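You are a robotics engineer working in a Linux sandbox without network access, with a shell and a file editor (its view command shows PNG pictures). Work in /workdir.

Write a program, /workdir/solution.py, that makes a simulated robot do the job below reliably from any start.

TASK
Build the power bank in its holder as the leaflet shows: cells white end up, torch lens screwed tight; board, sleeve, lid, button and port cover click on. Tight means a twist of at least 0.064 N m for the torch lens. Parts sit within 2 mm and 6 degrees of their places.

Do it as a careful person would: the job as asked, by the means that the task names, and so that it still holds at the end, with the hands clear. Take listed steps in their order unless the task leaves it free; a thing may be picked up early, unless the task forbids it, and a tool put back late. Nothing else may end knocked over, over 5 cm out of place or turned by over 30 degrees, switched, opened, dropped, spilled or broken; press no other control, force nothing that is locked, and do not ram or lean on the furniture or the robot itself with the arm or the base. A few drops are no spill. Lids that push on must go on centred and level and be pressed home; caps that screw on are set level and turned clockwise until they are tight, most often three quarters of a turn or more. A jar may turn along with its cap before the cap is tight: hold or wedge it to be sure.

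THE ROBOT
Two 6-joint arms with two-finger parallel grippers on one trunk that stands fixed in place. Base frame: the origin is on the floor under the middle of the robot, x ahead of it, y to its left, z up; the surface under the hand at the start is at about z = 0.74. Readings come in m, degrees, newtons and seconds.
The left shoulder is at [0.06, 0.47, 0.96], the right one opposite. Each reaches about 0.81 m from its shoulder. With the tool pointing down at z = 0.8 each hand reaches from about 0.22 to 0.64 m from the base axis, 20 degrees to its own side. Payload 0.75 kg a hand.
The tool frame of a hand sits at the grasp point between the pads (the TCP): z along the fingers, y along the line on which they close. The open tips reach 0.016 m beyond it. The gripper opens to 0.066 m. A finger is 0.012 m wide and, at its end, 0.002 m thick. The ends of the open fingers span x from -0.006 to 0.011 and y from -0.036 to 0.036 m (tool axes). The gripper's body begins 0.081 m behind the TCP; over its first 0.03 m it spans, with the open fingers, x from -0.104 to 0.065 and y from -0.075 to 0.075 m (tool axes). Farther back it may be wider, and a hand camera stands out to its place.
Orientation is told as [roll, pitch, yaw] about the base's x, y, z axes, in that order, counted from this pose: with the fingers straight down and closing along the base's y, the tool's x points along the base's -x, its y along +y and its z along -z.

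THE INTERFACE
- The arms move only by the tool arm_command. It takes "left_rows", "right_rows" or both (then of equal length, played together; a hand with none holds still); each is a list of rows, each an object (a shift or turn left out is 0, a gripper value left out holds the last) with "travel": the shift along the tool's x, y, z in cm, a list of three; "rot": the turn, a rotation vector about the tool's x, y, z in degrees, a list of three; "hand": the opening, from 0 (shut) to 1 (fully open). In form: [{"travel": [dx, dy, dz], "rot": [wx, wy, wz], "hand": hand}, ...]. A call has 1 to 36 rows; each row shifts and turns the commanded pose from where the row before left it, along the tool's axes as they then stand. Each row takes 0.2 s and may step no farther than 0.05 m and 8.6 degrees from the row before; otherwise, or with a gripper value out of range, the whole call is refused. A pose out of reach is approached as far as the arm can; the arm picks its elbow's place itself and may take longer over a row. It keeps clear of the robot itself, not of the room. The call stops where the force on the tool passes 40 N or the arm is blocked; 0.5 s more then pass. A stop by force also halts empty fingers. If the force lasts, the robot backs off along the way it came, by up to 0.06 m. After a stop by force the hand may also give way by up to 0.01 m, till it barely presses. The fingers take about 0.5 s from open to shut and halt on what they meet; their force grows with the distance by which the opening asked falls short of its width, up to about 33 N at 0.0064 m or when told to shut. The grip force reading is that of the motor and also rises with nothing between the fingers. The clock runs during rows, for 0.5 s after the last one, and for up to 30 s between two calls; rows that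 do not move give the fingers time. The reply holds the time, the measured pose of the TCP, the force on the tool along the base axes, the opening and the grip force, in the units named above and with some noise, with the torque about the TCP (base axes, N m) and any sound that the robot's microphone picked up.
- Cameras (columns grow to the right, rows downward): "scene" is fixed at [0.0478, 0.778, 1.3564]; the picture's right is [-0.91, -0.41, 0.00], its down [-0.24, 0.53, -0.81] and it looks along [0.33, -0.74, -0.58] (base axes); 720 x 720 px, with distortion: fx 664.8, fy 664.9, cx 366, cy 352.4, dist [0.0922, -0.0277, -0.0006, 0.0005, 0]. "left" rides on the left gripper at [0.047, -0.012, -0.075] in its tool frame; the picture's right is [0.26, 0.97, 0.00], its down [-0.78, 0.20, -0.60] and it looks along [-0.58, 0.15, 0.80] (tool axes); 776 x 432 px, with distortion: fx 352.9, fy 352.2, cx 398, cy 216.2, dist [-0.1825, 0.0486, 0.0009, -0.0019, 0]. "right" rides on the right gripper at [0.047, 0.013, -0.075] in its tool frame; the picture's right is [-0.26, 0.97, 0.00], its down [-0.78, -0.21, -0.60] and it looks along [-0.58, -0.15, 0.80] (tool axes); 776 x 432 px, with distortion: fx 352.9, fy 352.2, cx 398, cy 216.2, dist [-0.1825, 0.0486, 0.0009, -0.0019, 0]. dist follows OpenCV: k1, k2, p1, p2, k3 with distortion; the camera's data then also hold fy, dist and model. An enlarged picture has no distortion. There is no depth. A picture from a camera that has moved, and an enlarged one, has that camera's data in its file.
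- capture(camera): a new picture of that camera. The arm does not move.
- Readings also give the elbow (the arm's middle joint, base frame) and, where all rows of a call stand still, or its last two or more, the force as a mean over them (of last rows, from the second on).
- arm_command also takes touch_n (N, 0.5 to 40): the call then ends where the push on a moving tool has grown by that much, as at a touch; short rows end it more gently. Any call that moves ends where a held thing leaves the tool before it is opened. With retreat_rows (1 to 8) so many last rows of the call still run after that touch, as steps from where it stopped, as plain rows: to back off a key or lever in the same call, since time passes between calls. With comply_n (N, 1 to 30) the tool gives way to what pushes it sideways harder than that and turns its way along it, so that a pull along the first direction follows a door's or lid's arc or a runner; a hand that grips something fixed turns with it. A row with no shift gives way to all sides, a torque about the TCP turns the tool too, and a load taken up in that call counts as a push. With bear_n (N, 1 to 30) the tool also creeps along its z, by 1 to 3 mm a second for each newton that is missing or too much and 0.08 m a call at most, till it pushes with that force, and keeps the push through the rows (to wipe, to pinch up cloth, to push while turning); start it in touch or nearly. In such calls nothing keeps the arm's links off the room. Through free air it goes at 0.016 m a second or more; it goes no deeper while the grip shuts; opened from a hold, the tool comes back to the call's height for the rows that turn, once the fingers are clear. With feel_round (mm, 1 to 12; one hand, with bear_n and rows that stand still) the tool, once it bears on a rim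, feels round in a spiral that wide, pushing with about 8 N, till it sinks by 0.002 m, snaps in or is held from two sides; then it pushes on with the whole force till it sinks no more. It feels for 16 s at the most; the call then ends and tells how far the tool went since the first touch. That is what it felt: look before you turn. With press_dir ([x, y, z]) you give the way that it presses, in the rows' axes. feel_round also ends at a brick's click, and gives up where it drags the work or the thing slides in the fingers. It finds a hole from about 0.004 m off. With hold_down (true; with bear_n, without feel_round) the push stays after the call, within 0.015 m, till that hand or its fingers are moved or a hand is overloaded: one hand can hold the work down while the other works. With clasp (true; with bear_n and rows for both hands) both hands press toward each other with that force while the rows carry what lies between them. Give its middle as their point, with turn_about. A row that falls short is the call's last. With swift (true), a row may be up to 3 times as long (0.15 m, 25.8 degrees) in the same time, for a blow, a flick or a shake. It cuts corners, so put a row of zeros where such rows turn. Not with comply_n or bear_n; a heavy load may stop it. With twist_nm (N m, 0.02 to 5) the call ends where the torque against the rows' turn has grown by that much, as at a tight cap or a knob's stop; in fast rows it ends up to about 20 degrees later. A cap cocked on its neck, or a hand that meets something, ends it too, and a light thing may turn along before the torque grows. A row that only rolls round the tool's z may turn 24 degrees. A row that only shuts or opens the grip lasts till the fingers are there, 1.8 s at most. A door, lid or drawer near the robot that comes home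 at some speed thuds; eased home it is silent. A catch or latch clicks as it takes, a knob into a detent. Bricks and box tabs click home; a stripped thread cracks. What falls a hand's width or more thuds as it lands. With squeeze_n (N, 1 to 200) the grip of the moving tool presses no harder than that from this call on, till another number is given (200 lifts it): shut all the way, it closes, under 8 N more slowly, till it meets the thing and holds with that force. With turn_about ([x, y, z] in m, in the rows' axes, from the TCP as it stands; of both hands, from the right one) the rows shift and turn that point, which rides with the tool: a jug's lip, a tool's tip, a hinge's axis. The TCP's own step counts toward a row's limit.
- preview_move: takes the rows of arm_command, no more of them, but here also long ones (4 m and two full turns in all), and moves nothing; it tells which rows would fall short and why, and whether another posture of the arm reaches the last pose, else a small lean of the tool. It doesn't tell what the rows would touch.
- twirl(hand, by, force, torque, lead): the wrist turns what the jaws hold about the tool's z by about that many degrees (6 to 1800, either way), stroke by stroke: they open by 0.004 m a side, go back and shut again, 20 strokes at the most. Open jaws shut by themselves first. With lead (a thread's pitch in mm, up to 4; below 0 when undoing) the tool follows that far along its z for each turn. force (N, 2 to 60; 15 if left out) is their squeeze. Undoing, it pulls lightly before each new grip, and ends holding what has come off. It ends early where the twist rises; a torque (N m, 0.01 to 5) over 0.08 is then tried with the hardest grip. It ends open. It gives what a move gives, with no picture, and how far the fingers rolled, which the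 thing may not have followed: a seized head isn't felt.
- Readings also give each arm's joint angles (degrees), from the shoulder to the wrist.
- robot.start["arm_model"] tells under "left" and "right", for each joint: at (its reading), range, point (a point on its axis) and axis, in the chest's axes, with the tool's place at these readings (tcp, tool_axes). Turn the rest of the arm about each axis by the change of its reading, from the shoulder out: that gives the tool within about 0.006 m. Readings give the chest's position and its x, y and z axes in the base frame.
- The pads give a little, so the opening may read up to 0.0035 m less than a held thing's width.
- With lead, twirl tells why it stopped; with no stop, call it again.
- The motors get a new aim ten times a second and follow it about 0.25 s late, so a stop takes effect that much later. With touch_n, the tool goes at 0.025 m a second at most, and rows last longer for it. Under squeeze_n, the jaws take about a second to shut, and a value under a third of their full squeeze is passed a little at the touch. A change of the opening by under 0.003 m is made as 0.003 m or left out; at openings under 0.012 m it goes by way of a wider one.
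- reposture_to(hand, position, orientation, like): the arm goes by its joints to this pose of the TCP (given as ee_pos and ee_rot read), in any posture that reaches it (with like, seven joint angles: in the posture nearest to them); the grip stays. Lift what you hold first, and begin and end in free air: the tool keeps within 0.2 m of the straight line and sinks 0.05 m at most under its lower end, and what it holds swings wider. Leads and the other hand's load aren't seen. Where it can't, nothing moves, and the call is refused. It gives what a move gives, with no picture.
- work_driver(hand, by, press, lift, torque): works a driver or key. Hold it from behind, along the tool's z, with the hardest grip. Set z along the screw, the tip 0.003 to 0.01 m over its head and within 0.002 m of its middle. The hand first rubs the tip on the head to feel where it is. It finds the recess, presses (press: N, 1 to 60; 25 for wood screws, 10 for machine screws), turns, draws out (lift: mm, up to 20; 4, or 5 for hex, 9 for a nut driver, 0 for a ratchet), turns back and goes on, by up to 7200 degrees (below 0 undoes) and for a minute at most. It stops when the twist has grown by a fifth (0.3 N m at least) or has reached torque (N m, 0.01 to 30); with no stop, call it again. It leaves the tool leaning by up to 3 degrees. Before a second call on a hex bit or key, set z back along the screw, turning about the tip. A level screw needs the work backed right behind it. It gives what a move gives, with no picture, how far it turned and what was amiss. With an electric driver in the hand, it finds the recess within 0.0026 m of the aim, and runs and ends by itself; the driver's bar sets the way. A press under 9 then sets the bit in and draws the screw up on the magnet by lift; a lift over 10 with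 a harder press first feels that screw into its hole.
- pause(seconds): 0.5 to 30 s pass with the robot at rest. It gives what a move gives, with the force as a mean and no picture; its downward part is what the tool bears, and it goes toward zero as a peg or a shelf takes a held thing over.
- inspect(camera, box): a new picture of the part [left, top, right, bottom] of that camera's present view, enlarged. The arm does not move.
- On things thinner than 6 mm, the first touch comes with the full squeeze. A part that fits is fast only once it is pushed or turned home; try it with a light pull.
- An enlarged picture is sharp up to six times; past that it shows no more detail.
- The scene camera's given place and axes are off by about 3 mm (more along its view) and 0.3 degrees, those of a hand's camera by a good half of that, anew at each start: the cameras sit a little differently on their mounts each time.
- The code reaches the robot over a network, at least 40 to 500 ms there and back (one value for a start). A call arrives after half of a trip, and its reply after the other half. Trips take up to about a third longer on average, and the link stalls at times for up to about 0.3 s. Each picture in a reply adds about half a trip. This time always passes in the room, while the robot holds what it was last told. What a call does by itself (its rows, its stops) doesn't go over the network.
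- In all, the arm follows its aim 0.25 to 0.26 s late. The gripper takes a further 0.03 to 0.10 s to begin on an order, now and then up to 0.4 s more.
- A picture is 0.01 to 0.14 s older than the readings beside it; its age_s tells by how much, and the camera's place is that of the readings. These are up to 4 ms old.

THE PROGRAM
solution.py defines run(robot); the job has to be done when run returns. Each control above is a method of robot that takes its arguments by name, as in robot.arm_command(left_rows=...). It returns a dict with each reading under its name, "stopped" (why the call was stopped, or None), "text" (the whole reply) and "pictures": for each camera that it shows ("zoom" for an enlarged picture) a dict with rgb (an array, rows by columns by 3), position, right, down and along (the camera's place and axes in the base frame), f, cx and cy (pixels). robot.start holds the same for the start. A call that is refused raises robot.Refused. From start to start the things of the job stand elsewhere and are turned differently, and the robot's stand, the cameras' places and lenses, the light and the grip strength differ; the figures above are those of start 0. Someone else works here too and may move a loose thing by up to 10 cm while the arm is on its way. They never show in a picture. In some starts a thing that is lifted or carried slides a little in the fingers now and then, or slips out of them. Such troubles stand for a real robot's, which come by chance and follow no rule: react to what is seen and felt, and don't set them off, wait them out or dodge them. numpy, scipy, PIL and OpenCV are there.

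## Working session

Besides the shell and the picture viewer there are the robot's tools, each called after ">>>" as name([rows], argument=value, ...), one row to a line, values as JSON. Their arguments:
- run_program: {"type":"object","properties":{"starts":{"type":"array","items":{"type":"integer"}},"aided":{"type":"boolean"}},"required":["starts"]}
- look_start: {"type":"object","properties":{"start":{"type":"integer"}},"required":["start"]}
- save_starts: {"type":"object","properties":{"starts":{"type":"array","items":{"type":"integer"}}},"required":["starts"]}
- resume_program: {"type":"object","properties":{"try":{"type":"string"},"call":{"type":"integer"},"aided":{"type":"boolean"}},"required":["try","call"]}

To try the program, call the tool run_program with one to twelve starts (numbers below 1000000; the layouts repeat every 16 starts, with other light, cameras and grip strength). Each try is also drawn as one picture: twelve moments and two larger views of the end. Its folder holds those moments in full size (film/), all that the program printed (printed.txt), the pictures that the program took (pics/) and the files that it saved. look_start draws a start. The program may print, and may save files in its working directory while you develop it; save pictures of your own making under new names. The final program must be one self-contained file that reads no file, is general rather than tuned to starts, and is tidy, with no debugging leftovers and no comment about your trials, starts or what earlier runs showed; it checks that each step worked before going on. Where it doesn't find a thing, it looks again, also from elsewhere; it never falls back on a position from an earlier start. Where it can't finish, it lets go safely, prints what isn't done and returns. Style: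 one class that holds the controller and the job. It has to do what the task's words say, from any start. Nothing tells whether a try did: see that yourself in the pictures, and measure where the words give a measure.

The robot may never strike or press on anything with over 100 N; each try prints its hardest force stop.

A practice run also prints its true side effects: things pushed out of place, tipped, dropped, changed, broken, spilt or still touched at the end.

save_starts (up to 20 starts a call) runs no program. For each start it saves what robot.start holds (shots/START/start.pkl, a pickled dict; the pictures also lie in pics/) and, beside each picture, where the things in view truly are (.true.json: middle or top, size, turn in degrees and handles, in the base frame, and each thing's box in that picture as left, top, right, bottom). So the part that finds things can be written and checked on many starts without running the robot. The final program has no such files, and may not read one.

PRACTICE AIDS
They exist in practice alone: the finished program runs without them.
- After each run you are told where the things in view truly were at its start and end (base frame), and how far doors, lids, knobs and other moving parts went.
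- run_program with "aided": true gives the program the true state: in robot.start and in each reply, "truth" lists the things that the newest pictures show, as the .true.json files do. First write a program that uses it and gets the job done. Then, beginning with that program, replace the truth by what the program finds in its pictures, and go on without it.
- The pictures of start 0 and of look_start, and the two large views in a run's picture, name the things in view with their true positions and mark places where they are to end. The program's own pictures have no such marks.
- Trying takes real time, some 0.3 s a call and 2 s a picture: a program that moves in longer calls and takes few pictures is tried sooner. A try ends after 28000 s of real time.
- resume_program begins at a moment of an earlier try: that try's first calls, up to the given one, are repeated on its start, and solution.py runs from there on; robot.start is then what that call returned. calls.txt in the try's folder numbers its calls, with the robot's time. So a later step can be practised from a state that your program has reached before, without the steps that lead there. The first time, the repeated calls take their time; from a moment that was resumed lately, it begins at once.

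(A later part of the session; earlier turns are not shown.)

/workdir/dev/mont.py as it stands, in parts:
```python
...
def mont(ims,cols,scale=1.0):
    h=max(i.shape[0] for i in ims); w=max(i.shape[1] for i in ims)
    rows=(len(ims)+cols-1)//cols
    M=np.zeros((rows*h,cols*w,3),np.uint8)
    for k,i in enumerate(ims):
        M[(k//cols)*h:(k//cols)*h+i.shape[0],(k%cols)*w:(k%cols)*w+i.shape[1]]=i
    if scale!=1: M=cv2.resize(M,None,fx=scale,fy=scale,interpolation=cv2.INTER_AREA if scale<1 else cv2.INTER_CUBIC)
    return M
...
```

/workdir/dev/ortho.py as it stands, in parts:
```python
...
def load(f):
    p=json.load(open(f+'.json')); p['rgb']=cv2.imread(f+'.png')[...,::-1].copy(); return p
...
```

View /workdir/dev/v/a.png

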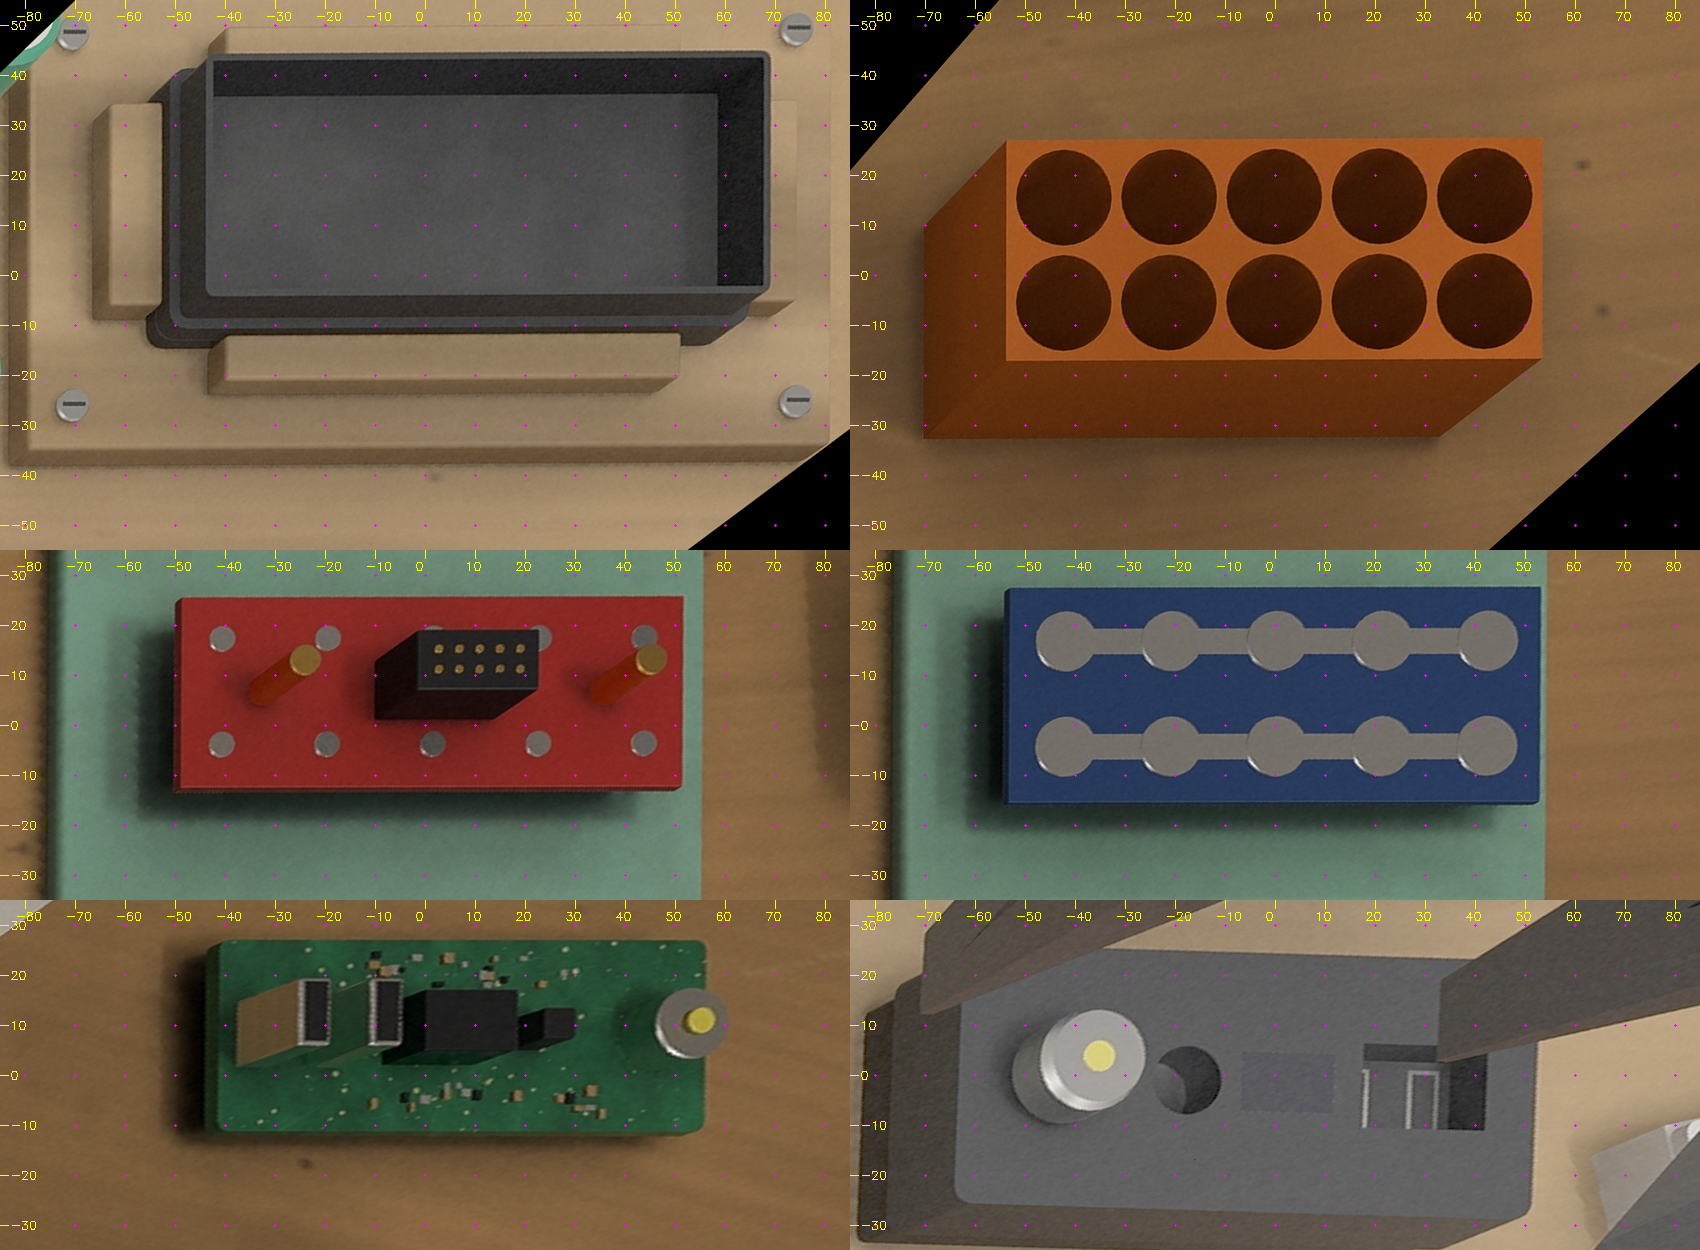

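```bash
cd /workdir; mkdir -p src; cat > src/a_geom.py <<'E'
"""Builds the power bank in its holder, steering both arms by what their cameras see."""
from types import SimpleNamespace as Record

import cv2
import numpy as np

MM = 0.001
DEG = np.pi / 180
HANDS = ("left", "right")
DOWN = np.diag([-1.0, 1.0, -1.0])
UP = np.array([0.0, 0.0, 1.0])


# ---------------------------------------------------------------- poses

def rotation(vector):
    return cv2.Rodrigues(np.asarray(vector, float))[0]


def rotation_vector(R):
    half = 0.5 * np.array([R[2, 1] - R[1, 2], R[0, 2] - R[2, 0], R[1, 0] - R[0, 1]])
    sine, cosine = np.linalg.norm(half), (np.trace(R) - 1) / 2
    if sine < 1e-6:
        return half if cosine > 0 else cv2.Rodrigues(np.ascontiguousarray(R))[0].ravel()
    return half * np.arctan2(sine, cosine) / sine


def rot_x(a):
    c, s = np.cos(a), np.sin(a)
    return np.array([[1, 0, 0], [0, c, -s], [0, s, c]])


def rot_y(a):
    c, s = np.cos(a), np.sin(a)
    return np.array([[c, 0, s], [0, 1, 0], [-s, 0, c]])


def rot_z(a):
    c, s = np.cos(a), np.sin(a)
    return np.array([[c, -s, 0], [s, c, 0], [0, 0, 1]])


def pose(R=None, p=(0, 0, 0)):
    T = np.eye(4)
    if R is not None:
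        T[:3, :3] = R
    T[:3, 3] = p
    return T


def flat_pose(x, y, z, yaw=0.0):
    return pose(rot_z(yaw), (x, y, z))


def inverse(T):
    return pose(T[:3, :3].T, -T[:3, :3].T @ T[:3, 3])


def apply(T, points):
    return np.asarray(points) @ T[:3, :3].T + T[:3, 3]


def shifted(T, by):
    return pose(T[:3, :3], T[:3, 3] + by)


def nudged(T, twist):
    """T shifted by twist[:3] and turned about its own origin by twist[3:], both in the outer axes."""
    return pose(rotation(twist[3:]) @ T[:3, :3], T[:3, 3] + twist[:3])


def difference(A, B):
    """The twist that nudges B to A."""
    return np.r_[A[:3, 3] - B[:3, 3], rotation_vector(A[:3, :3] @ B[:3, :3].T)]


def yaw_of(T):
    return np.arctan2(T[1, 0], T[0, 0])


def tilt_of(T):
    return np.arccos(np.clip(T[2, 2], -1, 1))


def wrap(angle, period=2 * np.pi):
    return (angle + period / 2) % period - period / 2


def unit(v):
    v = np.asarray(v, float)
    return v / np.maximum(np.linalg.norm(v, axis=-1, keepdims=True), 1e-12)


def skew(v):
    return np.array([[0, -v[2], v[1]], [v[2], 0, -v[0]], [-v[1], v[0], 0]])


def orthonormal(R):
    u, _, vt = np.linalg.svd(R)
    return u @ vt


def between(A, B, step, turn):
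    """Poses on the straight way from A to B, A left out."""
    d = difference(B, A)
    n = int(max(1, np.ceil(np.linalg.norm(d[:3]) / step), np.ceil(np.linalg.norm(d[3:]) / turn)))
    return [nudged(A, d * k / n) for k in range(1, n + 1)]


# ---------------------------------------------------------------- kinematics

UPPER_ARM = np.array([0.06, 0.0, 0.30])
FOREARM = 0.30
WRIST = 0.1997
JOINT_LOW = np.array([-175, -104, 2, -175, -105, -175]) * DEG
JOINT_HIGH = np.array([175, 70, 178, 175, 126, 175]) * DEG


def forward(shoulder, q):
    """The tool's pose, and the axis of each joint with a point on it."""
    R1 = rot_z(q[0])
    R2 = R1 @ rot_y(q[1])
    R3 = R2 @ rot_y(q[2])
    R4 = R3 @ rot_z(q[3])
    R5 = R4 @ rot_y(q[4])
    elbow = shoulder + R2 @ UPPER_ARM
    wrist = elbow + FOREARM * R3[:, 2]
    axes = np.array([UP, R1[:, 1], R1[:, 1], R3[:, 2], R4[:, 1], R5[:, 2]])
    points = np.array([shoulder, shoulder, elbow, wrist, wrist, wrist])
    return pose(R5 @ rot_z(q[5]), wrist + WRIST * R5[:, 2]), axes, points


def jacobian(shoulder, q, at=None):
    """How a point that rides with the tool (the TCP if none is given) shifts and turns with each joint."""
    T, axes, points = forward(shoulder, q)
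    return np.vstack([np.cross(axes, (T[:3, 3] if at is None else at) - points).T, axes.T])


def stretch(shoulder, T):
    """The distance from the shoulder to the wrist."""
    return np.linalg.norm(T[:3, 3] - WRIST * T[:3, 2] - shoulder)


def joints_for(shoulder, T):
    """The elbow-up joint angles for a tool pose; for one out of reach, those of the stretched arm."""
    w = T[:3, 3] - WRIST * T[:3, 2] - shoulder
    upper, offset = np.linalg.norm(UPPER_ARM), np.arctan2(UPPER_ARM[0], UPPER_ARM[2])
    bend = np.arccos(np.clip((w @ w - upper ** 2 - FOREARM ** 2) / (2 * upper * FOREARM), -1, 1))
    lean = np.arctan2(np.hypot(w[0], w[1]), w[2]) - np.arctan2(FOREARM * np.sin(bend), upper + FOREARM * np.cos(bend))
    waist = np.arctan2(w[1], w[0])
    R = (rot_z(waist) @ rot_y(lean + bend)).T @ T[:3, :3]
    return np.array([waist, lean - offset, bend + offset, np.arctan2(R[1, 2], R[0, 2]),
                     np.arccos(np.clip(R[2, 2], -1, 1)), np.arctan2(R[2, 1], -R[2, 0])])


def read_pose(reply, hand):
    roll, pitch, yaw = np.array(reply[hand + "_ee_rot"]) * DEG
    return pose(rot_z(yaw) @ rot_y(pitch) @ rot_x(roll) @ DOWN, reply[hand + "_ee_pos"])


def camera_pose(picture):
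    return pose(orthonormal(np.array([picture["right"], picture["down"], picture["along"]], float).T), picture["position"])

E
cat > dev/bot.py <<'E'
import pickle,time
SH={'left':np.array([0.06,0.47,0.96]),'right':np.array([0.06,-0.47,0.96])}
def rowto(A,B):
    D=inverse(A)@B
    return {'travel':[float(x) for x in D[:3,3]*100],'rot':[float(x) for x in rotation_vector(D[:3,:3])/DEG]}
class Bot:
    def __init__(s,robot):
        s.r=robot; s.last=robot.start; s.log=[]
        s.C={h:read_pose(robot.start,h) for h in HANDS}
        if 'left' in robot.start.get('pictures',{}): s.M={h:inverse(s.C[h])@camera_pose(robot.start['pictures'][h]) for h in HANDS}
    def play(s,h,Ts,hand=None,**kw):
        for i in range(0,len(Ts),36):
            rows=[]
            for T in Ts[i:i+36]:
                rows.append(rowto(s.C[h],T)); s.C[h]=T
            if hand is not None: rows[0]['hand']=hand
            s.last=s.r.arm_command(**{h+'_rows':rows},**kw)
            s.log.append(('move',h,s.C[h].copy(),{k:v for k,v in s.last.items() if k not in('pictures',)},Ts[i:i+36]))
            if s.last['stopped']: print('STOP',s.last['stopped'])
        return s.last
    def goto(s,h,T,still=1,**kw): return s.play(h,between(s.C[h],T,0.04,8*DEG)+[T]*still,**kw)
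    def jgo(s,h,T,still=2,**kw):
        a,b=joints_for(SH[h],s.C[h]),joints_for(SH[h],T)
        n=int(np.abs(b-a).sum()/(7*DEG)*max(1,0)+1)
        while True:
            Ts=[forward(SH[h],a+(b-a)*k/n)[0] for k in range(n+1)]
            D=np.array([difference(Ts[k+1],Ts[k]) for k in range(n)])
            if np.linalg.norm(D[:,:3],axis=1).max()<0.045 and np.linalg.norm(D[:,3:],axis=1).max()<8*DEG: break
            n+=1
        return s.play(h,Ts[1:]+[T]*still,**kw)
    def pic(s,cam,box=None,tag=None):
        r=s.r.capture(camera=cam) if box is None else s.r.inspect(camera=cam,box=box)
        p=list(r['pictures'].values())[0]; p['tag']=tag
        s.log.append(('pic',cam,box,p,{k:v for k,v in s.last.items() if k!='pictures'},r.get('truth'))); return p
    def save(s,name='log.pkl'): pickle.dump((s.r.start,s.log),open(name,'wb'))
    def viewpose(s,h,target,dist,yaw,lean):
        R=rot_z(yaw*DEG)@DOWN@rot_y(lean*DEG); Rc=R@s.M[h][:3,:3]
        return pose(Rc,np.array(target)-dist*Rc@unit([0,-0.15,1]))@inverse(s.M[h])
def ok(h,T):
    q=joints_for(SH[h],T)
    return stretch(SH[h],T)<0.595 and (q>JOINT_LOW+0.1).all() and (q<JOINT_HIGH-0.1).all() and abs(q[3])<1.4 and q[4]>0.3
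def tool(p,yaw=0,lean=0,roll=0): return pose(rot_z(yaw*DEG)@DOWN@rot_y(lean*DEG)@rot_x(roll*DEG),p)
E
cat > dev/e3.py <<'E'
def run(robot):
    b=Bot(robot); sc=robot.start['pictures']['scene']; S=camera_pose(sc)
    def zoom(P,half,tag):
        X=apply(inverse(S),P); u,v=sc['f']*X[:2]/X[2]+[sc['cx'],sc['cy']]; w=half*sc['f']/X[2]
        b.pic('scene',[int(max(0,u-w)),int(max(0,v-w)),int(min(720,u+w)),int(min(720,v+w))],tag)
    b.jgo('left',tool([0.22,0.80,1.0],40))
    P=np.array([0.45,0.03,1.02]); d=unit(P-S[:3,3]); z=unit(np.cross(UP,d)); z=z*np.sign(z[0]); 
    for name,y in (('side',d),('front',np.cross(z,d))):
        for sg in (1,-1):
            T=pose(np.array([np.cross(sg*y,z),sg*y,z]).T,P); q=joints_for(SH['right'],T)
            print(name,sg,q/DEG)
    for name,y in (('side',d),('front',np.cross(z,d))):
        c=[pose(np.array([np.cross(sg*y,z),sg*y,z]).T,P) for sg in(1,-1)]
        T=min(c,key=lambda T:abs(joints_for(SH['right'],T)[5]))
        b.jgo('right',T)
        for hand in (1,0.3,0):
            b.play('right',[T]*5,hand=hand); b.pic('right',tag='fing'); zoom(P-0.01*z,0.04,name)
            if hand==1: zoom(P-0.1*z,0.16,name)
    b.play('right',[b.C['right']]*5,hand=1)
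    for h,things in (('right',[('lid',(0.505,-0.235,0.755)),('shallow',(0.442,-0.353,0.75)),('sleeve',(0.576,-0.25,0.80)),('red',(0.489,-0.066,0.755)),('blue',(0.401,-0.06,0.755))]),
                     ('left',[('lens',(0.357,0.345,0.745)),('cover',(0.383,0.262,0.745)),('button',(0.615,0.432,0.745)),('holder',(0.535,0.098,0.75)),('deep',(0.407,0.142,0.76))])):
        b.jgo(h,tool([0.35,SH[h][1]*0.6,0.98]))
        for name,P in things:
            for yaw,lean in ((-60,0),(0,20),(0,-10),(60,0)):
                T=b.viewpose(h,P,0.2,yaw,lean)
                T[2,3]=max(T[2,3],0.88)
                if not ok(h,T): continue
                b.jgo(h,T); b.pic(h,tag=name); 
                b.pic(h,[200,40,600,300],tag=name)
        b.jgo(h,tool([0.3,SH[h][1],1.0]))
    b.save()
E
cat src/a_geom.py dev/bot.py dev/e3.py > solution.py; python3 - <<'E'
exec(open('src/a_geom.py').read()); exec(open('dev/bot.py').read())
st,log=pickle.load(open('runs/006_start12/log.pkl','rb'))
for l in log[:20]:
    if l[0]=='move':
        h=l[1]; T=read_pose(l[3],h); print(h,(joints_for(SH[h],T)/DEG).round(2),l[3][h+'_joint angles'],np.abs(forward(SH[h],joints_for(SH[h],T))[0]-T).max().round(9))
for s in range(4):
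    st=pickle.load(open(f'shots/{s}/start.pkl','rb'))
    for h in HANDS:
        M=inverse(read_pose(st,h))@camera_pose(st['pictures'][h]); print(h,M[:3,3].round(4),(rotation_vector(M[:3,:3])/DEG).round(2),st['pictures'][h]['dist'],st['pictures'][h]['cx'])
E
```

```text
right [ 11.57 -21.71 114.18   0.25  87.28  11.46] [11.5, -21.6, 0.0, 114.1, 0.3, 87.3, 11.4] 0.0
left [-5.165e+01  2.899e+01  8.016e+01  3.000e-02  7.121e+01 -5.176e+01] [51.7, 29.1, 0.0, 80.0, 0.0, 71.3, 51.7] 0.0
left [-4.704e+01  2.689e+01  8.599e+01 -4.000e-02  6.812e+01 -2.330e+00] [47.0, 27.0, 0.0, 85.8, 0.0, 68.2, 2.3] 0.0
left [-41.93  28.52  81.51  -0.23  69.91  47.95] [42.0, 28.6, 0.0, 81.3, 0.1, 70.0, -47.9] 0.0
left [-37.6   38.65  70.22  -0.17  71.01  52.06] [37.6, 38.8, 0.0, 70.0, 0.1, 71.1, -52.1] 0.0
left [-36.76  38.85  72.   -18.93  58.07  61.92] [36.8, 38.9, 0.0, 71.9, 18.9, 58.0, -61.9] 0.0
left [-51.95  31.01  79.83   0.12  70.59 -51.78] [51.9, 31.1, 0.0, 79.8, -0.1, 70.7, 51.7] 0.0
left [-5.320e+01  3.872e+01  6.364e+01  9.000e-02  7.775e+01 -9.842e+01] [53.2, 38.8, 0.0, 63.5, -0.1, 77.7, 98.3] 0.0
left [-5.0960e+01  5.0230e+01  4.2670e+01  9.0000e-02  8.6890e+01 -1.4087e+02] [50.9, 50.4, 0.0, 42.5, -0.1, 87.0, 140.8] 0.0
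left [-4.681e+01  6.576e+01  1.744e+01  6.000e-02  9.702e+01 -1.374e+02] [46.8, 65.6, 0.0, 17.9, 0.0, 96.7, 137.3] 0.0
left [ 0.0472 -0.0118 -0.0756] [-31.1  -23.98  72.55] [-0.1825  0.0486  0.0009 -0.0019  0.    ] 398.0
right [ 0.0485  0.0133 -0.0758] [-25.57 -33.38 100.9 ] [-0.1825  0.0486  0.0009 -0.0019  0.    ] 398.0
left [ 0.0475 -0.0118 -0.0752] [-31.11 -23.98  72.44] [-0.1825  0.0486  0.0009 -0.0019  0.    ] 398.0
right [ 0.0484  0.0125 -0.0761] [-25.65 -33.35 100.81] [-0.1825  0.0486  0.0009 -0.0019  0.    ] 398.0
left [ 0.0469 -0.0127 -0.0752] [-31.15 -23.96  72.5 ] [-0.1825  0.0486  0.0009 -0.0019  0.    ] 398.0
right [ 0.0459  0.0116 -0.0762] [-25.68 -33.33 100.81] [-0.1825  0.0486  0.0009 -0.0019  0.    ] 398.0
left [ 0.0479 -0.0121 -0.0749] [-31.   -24.06  72.53] [-0.1825  0.0486  0.0009 -0.0019  0.    ] 398.0
right [ 0.0481  0.0127 -0.0757] [-25.54 -33.44 100.83] [-0.1825  0.0486  0.0009 -0.0019  0.    ] 398.0
```

>>> run_program(starts=[1], aided=true)

```text
start 1: the program ran to its end; ended at 250 s after 135 calls; force stops 0; side effects: none; picture: runs/007_start1/film.png
truly, at the start (base frame, m): blue contact plate middle [0.401, -0.06, 0.752], turned -94.0 degrees; deep cell frame middle [0.407, 0.142, 0.752], turned -98.0 degrees; round cell middle [0.557, 0.377, 0.776], turned -90.0 degrees; round cell middle [0.557, 0.341, 0.776], turned -90.0 degrees; round cell middle [0.557, 0.305, 0.776], turned -90.0 degrees; round cell middle [0.557, 0.269, 0.776], turned -90.0 degrees; round cell middle [0.588, 0.192, 0.772], turned 165.0 degrees; round cell middle [0.419, 0.412, 0.772], turned 161.0 degrees; round cell middle [0.458, 0.241, 0.772], turned -157.0 degrees; round cell middle [0.519, 0.305, 0.776], turned -90.0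 degrees; round cell middle [0.519, 0.269, 0.776], turned -90.0 degrees; round cell middle [0.519, 0.233, 0.776], turned -90.0 degrees; shallow cell frame middle [0.442, -0.353, 0.746], turned 15.0 degrees; red contact plate middle [0.489, -0.066, 0.756], turned -94.0 degrees; charger board middle [0.709, -0.255, 0.747], turned 106.0 degrees; power bank sleeve middle [0.576, -0.25, 0.781], turned -75.0 degrees
truly, at the end (base frame, m): blue contact plate middle [0.401, -0.06, 0.752], turned -94.0 degrees; deep cell frame middle [0.407, 0.142, 0.752], turned -98.0 degrees; round cell middle [0.557, 0.377, 0.776], turned -90.0 degrees; round cell middle [0.557, 0.341, 0.776], turned -90.0 degrees; round cell middle [0.557, 0.305, 0.776], turned -90.0 degrees; round cell middle [0.557, 0.269, 0.776], turned -90.0 degrees; round cell middle [0.419, 0.412, 0.772], turned 161.0 degrees; round cell middle [0.458, 0.241, 0.772], turned -157.0 degrees; round cell middle [0.519, 0.305, 0.776], turned -90.0 degrees; round cell middle [0.519, 0.269, 0.776], turned -90.0 degrees; round cell middle [0.519, 0.233, 0.776], turned -90.0 degrees; shallow cell frame middle [0.442, -0.353, 0.746], turned 15.0 degrees; red contact plate middle [0.489, -0.066, 0.756], turned -94.0 degrees; charger board middle [0.709, -0.255, 0.747], turned 106.0 degrees; power bank sleeve middle [0.576, -0.25, 0.781], turned -75.0 degrees; power bank lid middle [0.49, -0.225, 0.751], turned -90.0 degrees
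side 1 [  60.91833233   30.48946542   93.58337956 -134.923997     43.76485487
  -10.38308377]
side -1 [  60.91833233   30.48946542   93.58337956 -134.923997     43.76485487
  169.61691623]
front 1 [  60.91833233   30.48946542   93.58337956 -134.923997     43.76485487
   79.61691623]
front -1 [  60.91833233   30.48946542   93.58337956 -134.923997     43.76485487
 -100.38308377]
```

```bash
cd /workdir; python3 - <<'E'
exec(open('src/a_geom.py').read()); exec(open('dev/bot.py').read())
np.set_printoptions(suppress=True,precision=5,linewidth=160)
L=[]
for s in range(16):
    st=pickle.load(open(f'shots/{s}/start.pkl','rb'))
    for h in HANDS:
        m=st['arm_model'][h]; P=np.array(m['point']); e=P[3]-P[1]
        L.append([np.linalg.norm(e),np.linalg.norm(P[5]-P[3]),np.linalg.norm(m['tcp']-P[5]),np.degrees(np.arctan2(np.hypot(*e[:2]),e[2]))-m['at'][1]])
print(np.mean(L,0),np.std(L,0))
import sys; sys.path.insert(0,'dev'); from mont import mont
st,log=pickle.load(open('runs/007_start1/log.pkl','rb'))
P=[l[3] for l in log if l[0]=='pic']
print([(i,p['tag']) for i,p in enumerate(P)])
g=lambda p,ga=0.5:(255*(p['rgb'][...,::-1]/255.)**ga).astype(np.uint8)
cv2.imwrite('dev/v/a.png',mont([g(P[i]) for i in (2,1,4,9,8,13)],3,0.85))
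print([(P[i]['f']) for i in (2,1,4,9,8,13)],np.linalg.norm(np.array([0.45,0.03,1.02])-P[1]['position']))
print([(l[3]['right_width']) for l in log if l[0]=='move'][:14])
E
```

```text
[ 0.30585  0.3      0.19974 11.22615] [0.00003 0.00004 0.00004 0.00618]
[(0, 'fing'), (1, 'side'), (2, 'side'), (3, 'fing'), (4, 'side'), (5, 'fing'), (6, 'side'), (7, 'fing'), (8, 'front'), (9, 'front'), (10, 'fing'), (11, 'front'), (12, 'fing'), (13, 'front'), (14, 'lid'), (15, 'lid'), (16, 'lid'), (17, 'lid'), (18, 'lid'), (19, 'lid'), (20, 'lid'), (21, 'lid'), (22, 'shallow'), (23, 'shallow'), (24, 'shallow'), (25, 'shallow'), (26, 'shallow'), (27, 'shallow'), (28, 'shallow'), (29, 'shallow'), (30, 'sleeve'), (31, 'sleeve'), (32, 'sleeve'), (33, 'sleeve'), (34, 'sleeve'), (35, 'sleeve'), (36, 'red'), (37, 'red'), (38, 'red'), (39, 'red'), (40, 'blue'), (41, 'blue'), (42, 'blue'), (43, 'blue'), (44, 'blue'), (45, 'blue'), (46, 'blue'), (47, 'blue'), (48, 'lens'), (49, 'lens'), (50, 'lens'), (51, 'lens'), (52, 'lens'), (53, 'lens'), (54, 'lens'), (55, 'lens'), (56, 'cover'), (57, 'cover'), (58, 'cover'), (59, 'cover'), (60, 'cover'), (61, 'cover'), (62, 'cover'), (63, 'cover'), (64, 'button'), (65, 'button'), (66, 'button'), (67, 'button'), (68, 'button'), (69, 'button'), (70, 'holder'), (71, 'holder'), (72, 'holder'), (73, 'holder'), (74, 'deep'), (75, 'deep'), (76, 'deep'), (77, 'deep'), (78, 'deep'), (79, 'deep'), (80, 'deep'), (81, 'deep')]
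[1980.5, 7682.6, 7682.6, 1980.5, 7682.6, 7682.6] 0.8864957811518338
[0.066, 0.066, 0.066, 0.066, 0.0201, 0.0, 0.0, 0.066, 0.0201, 0.0, 0.0657, 0.0657, 0.0657, 0.0657]
```

View /workdir/dev/v/a.png

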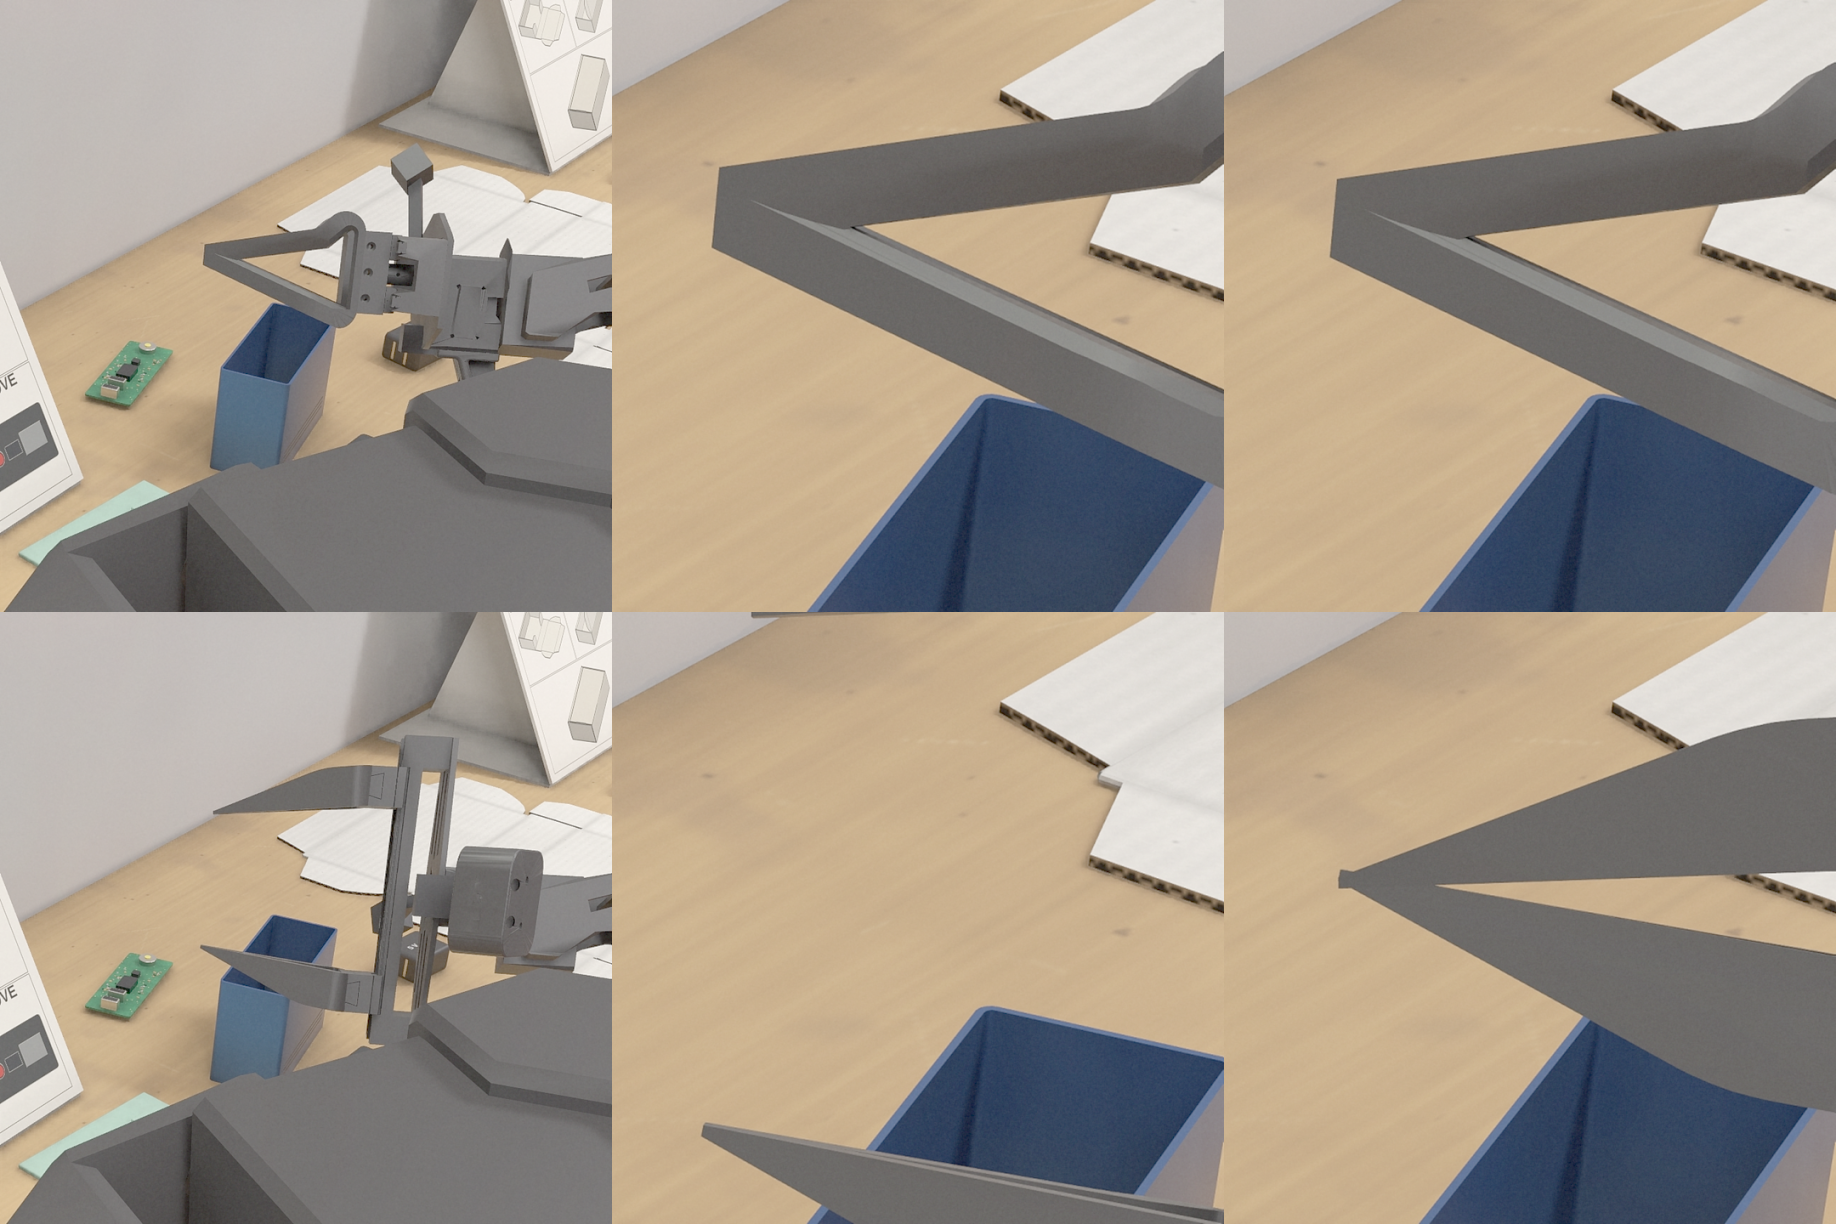

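```bash
cd /workdir; python3 - <<'E'
import pickle,cv2,numpy as np
import sys; sys.path.insert(0,'dev'); from mont import mont
st,log=pickle.load(open('runs/007_start1/log.pkl','rb'))
P=[l[3] for l in log if l[0]=='pic']
g=lambda p,ga=0.7:(255*(p['rgb'][:,130:640,::-1]/255.)**ga).astype(np.uint8)
cv2.imwrite('dev/v/a.png',mont([g(P[i]) for i in (15,17,21,23,25,29,31,33,35,49,57,65)],3,1.15))
E
```

```text
(no output)
```

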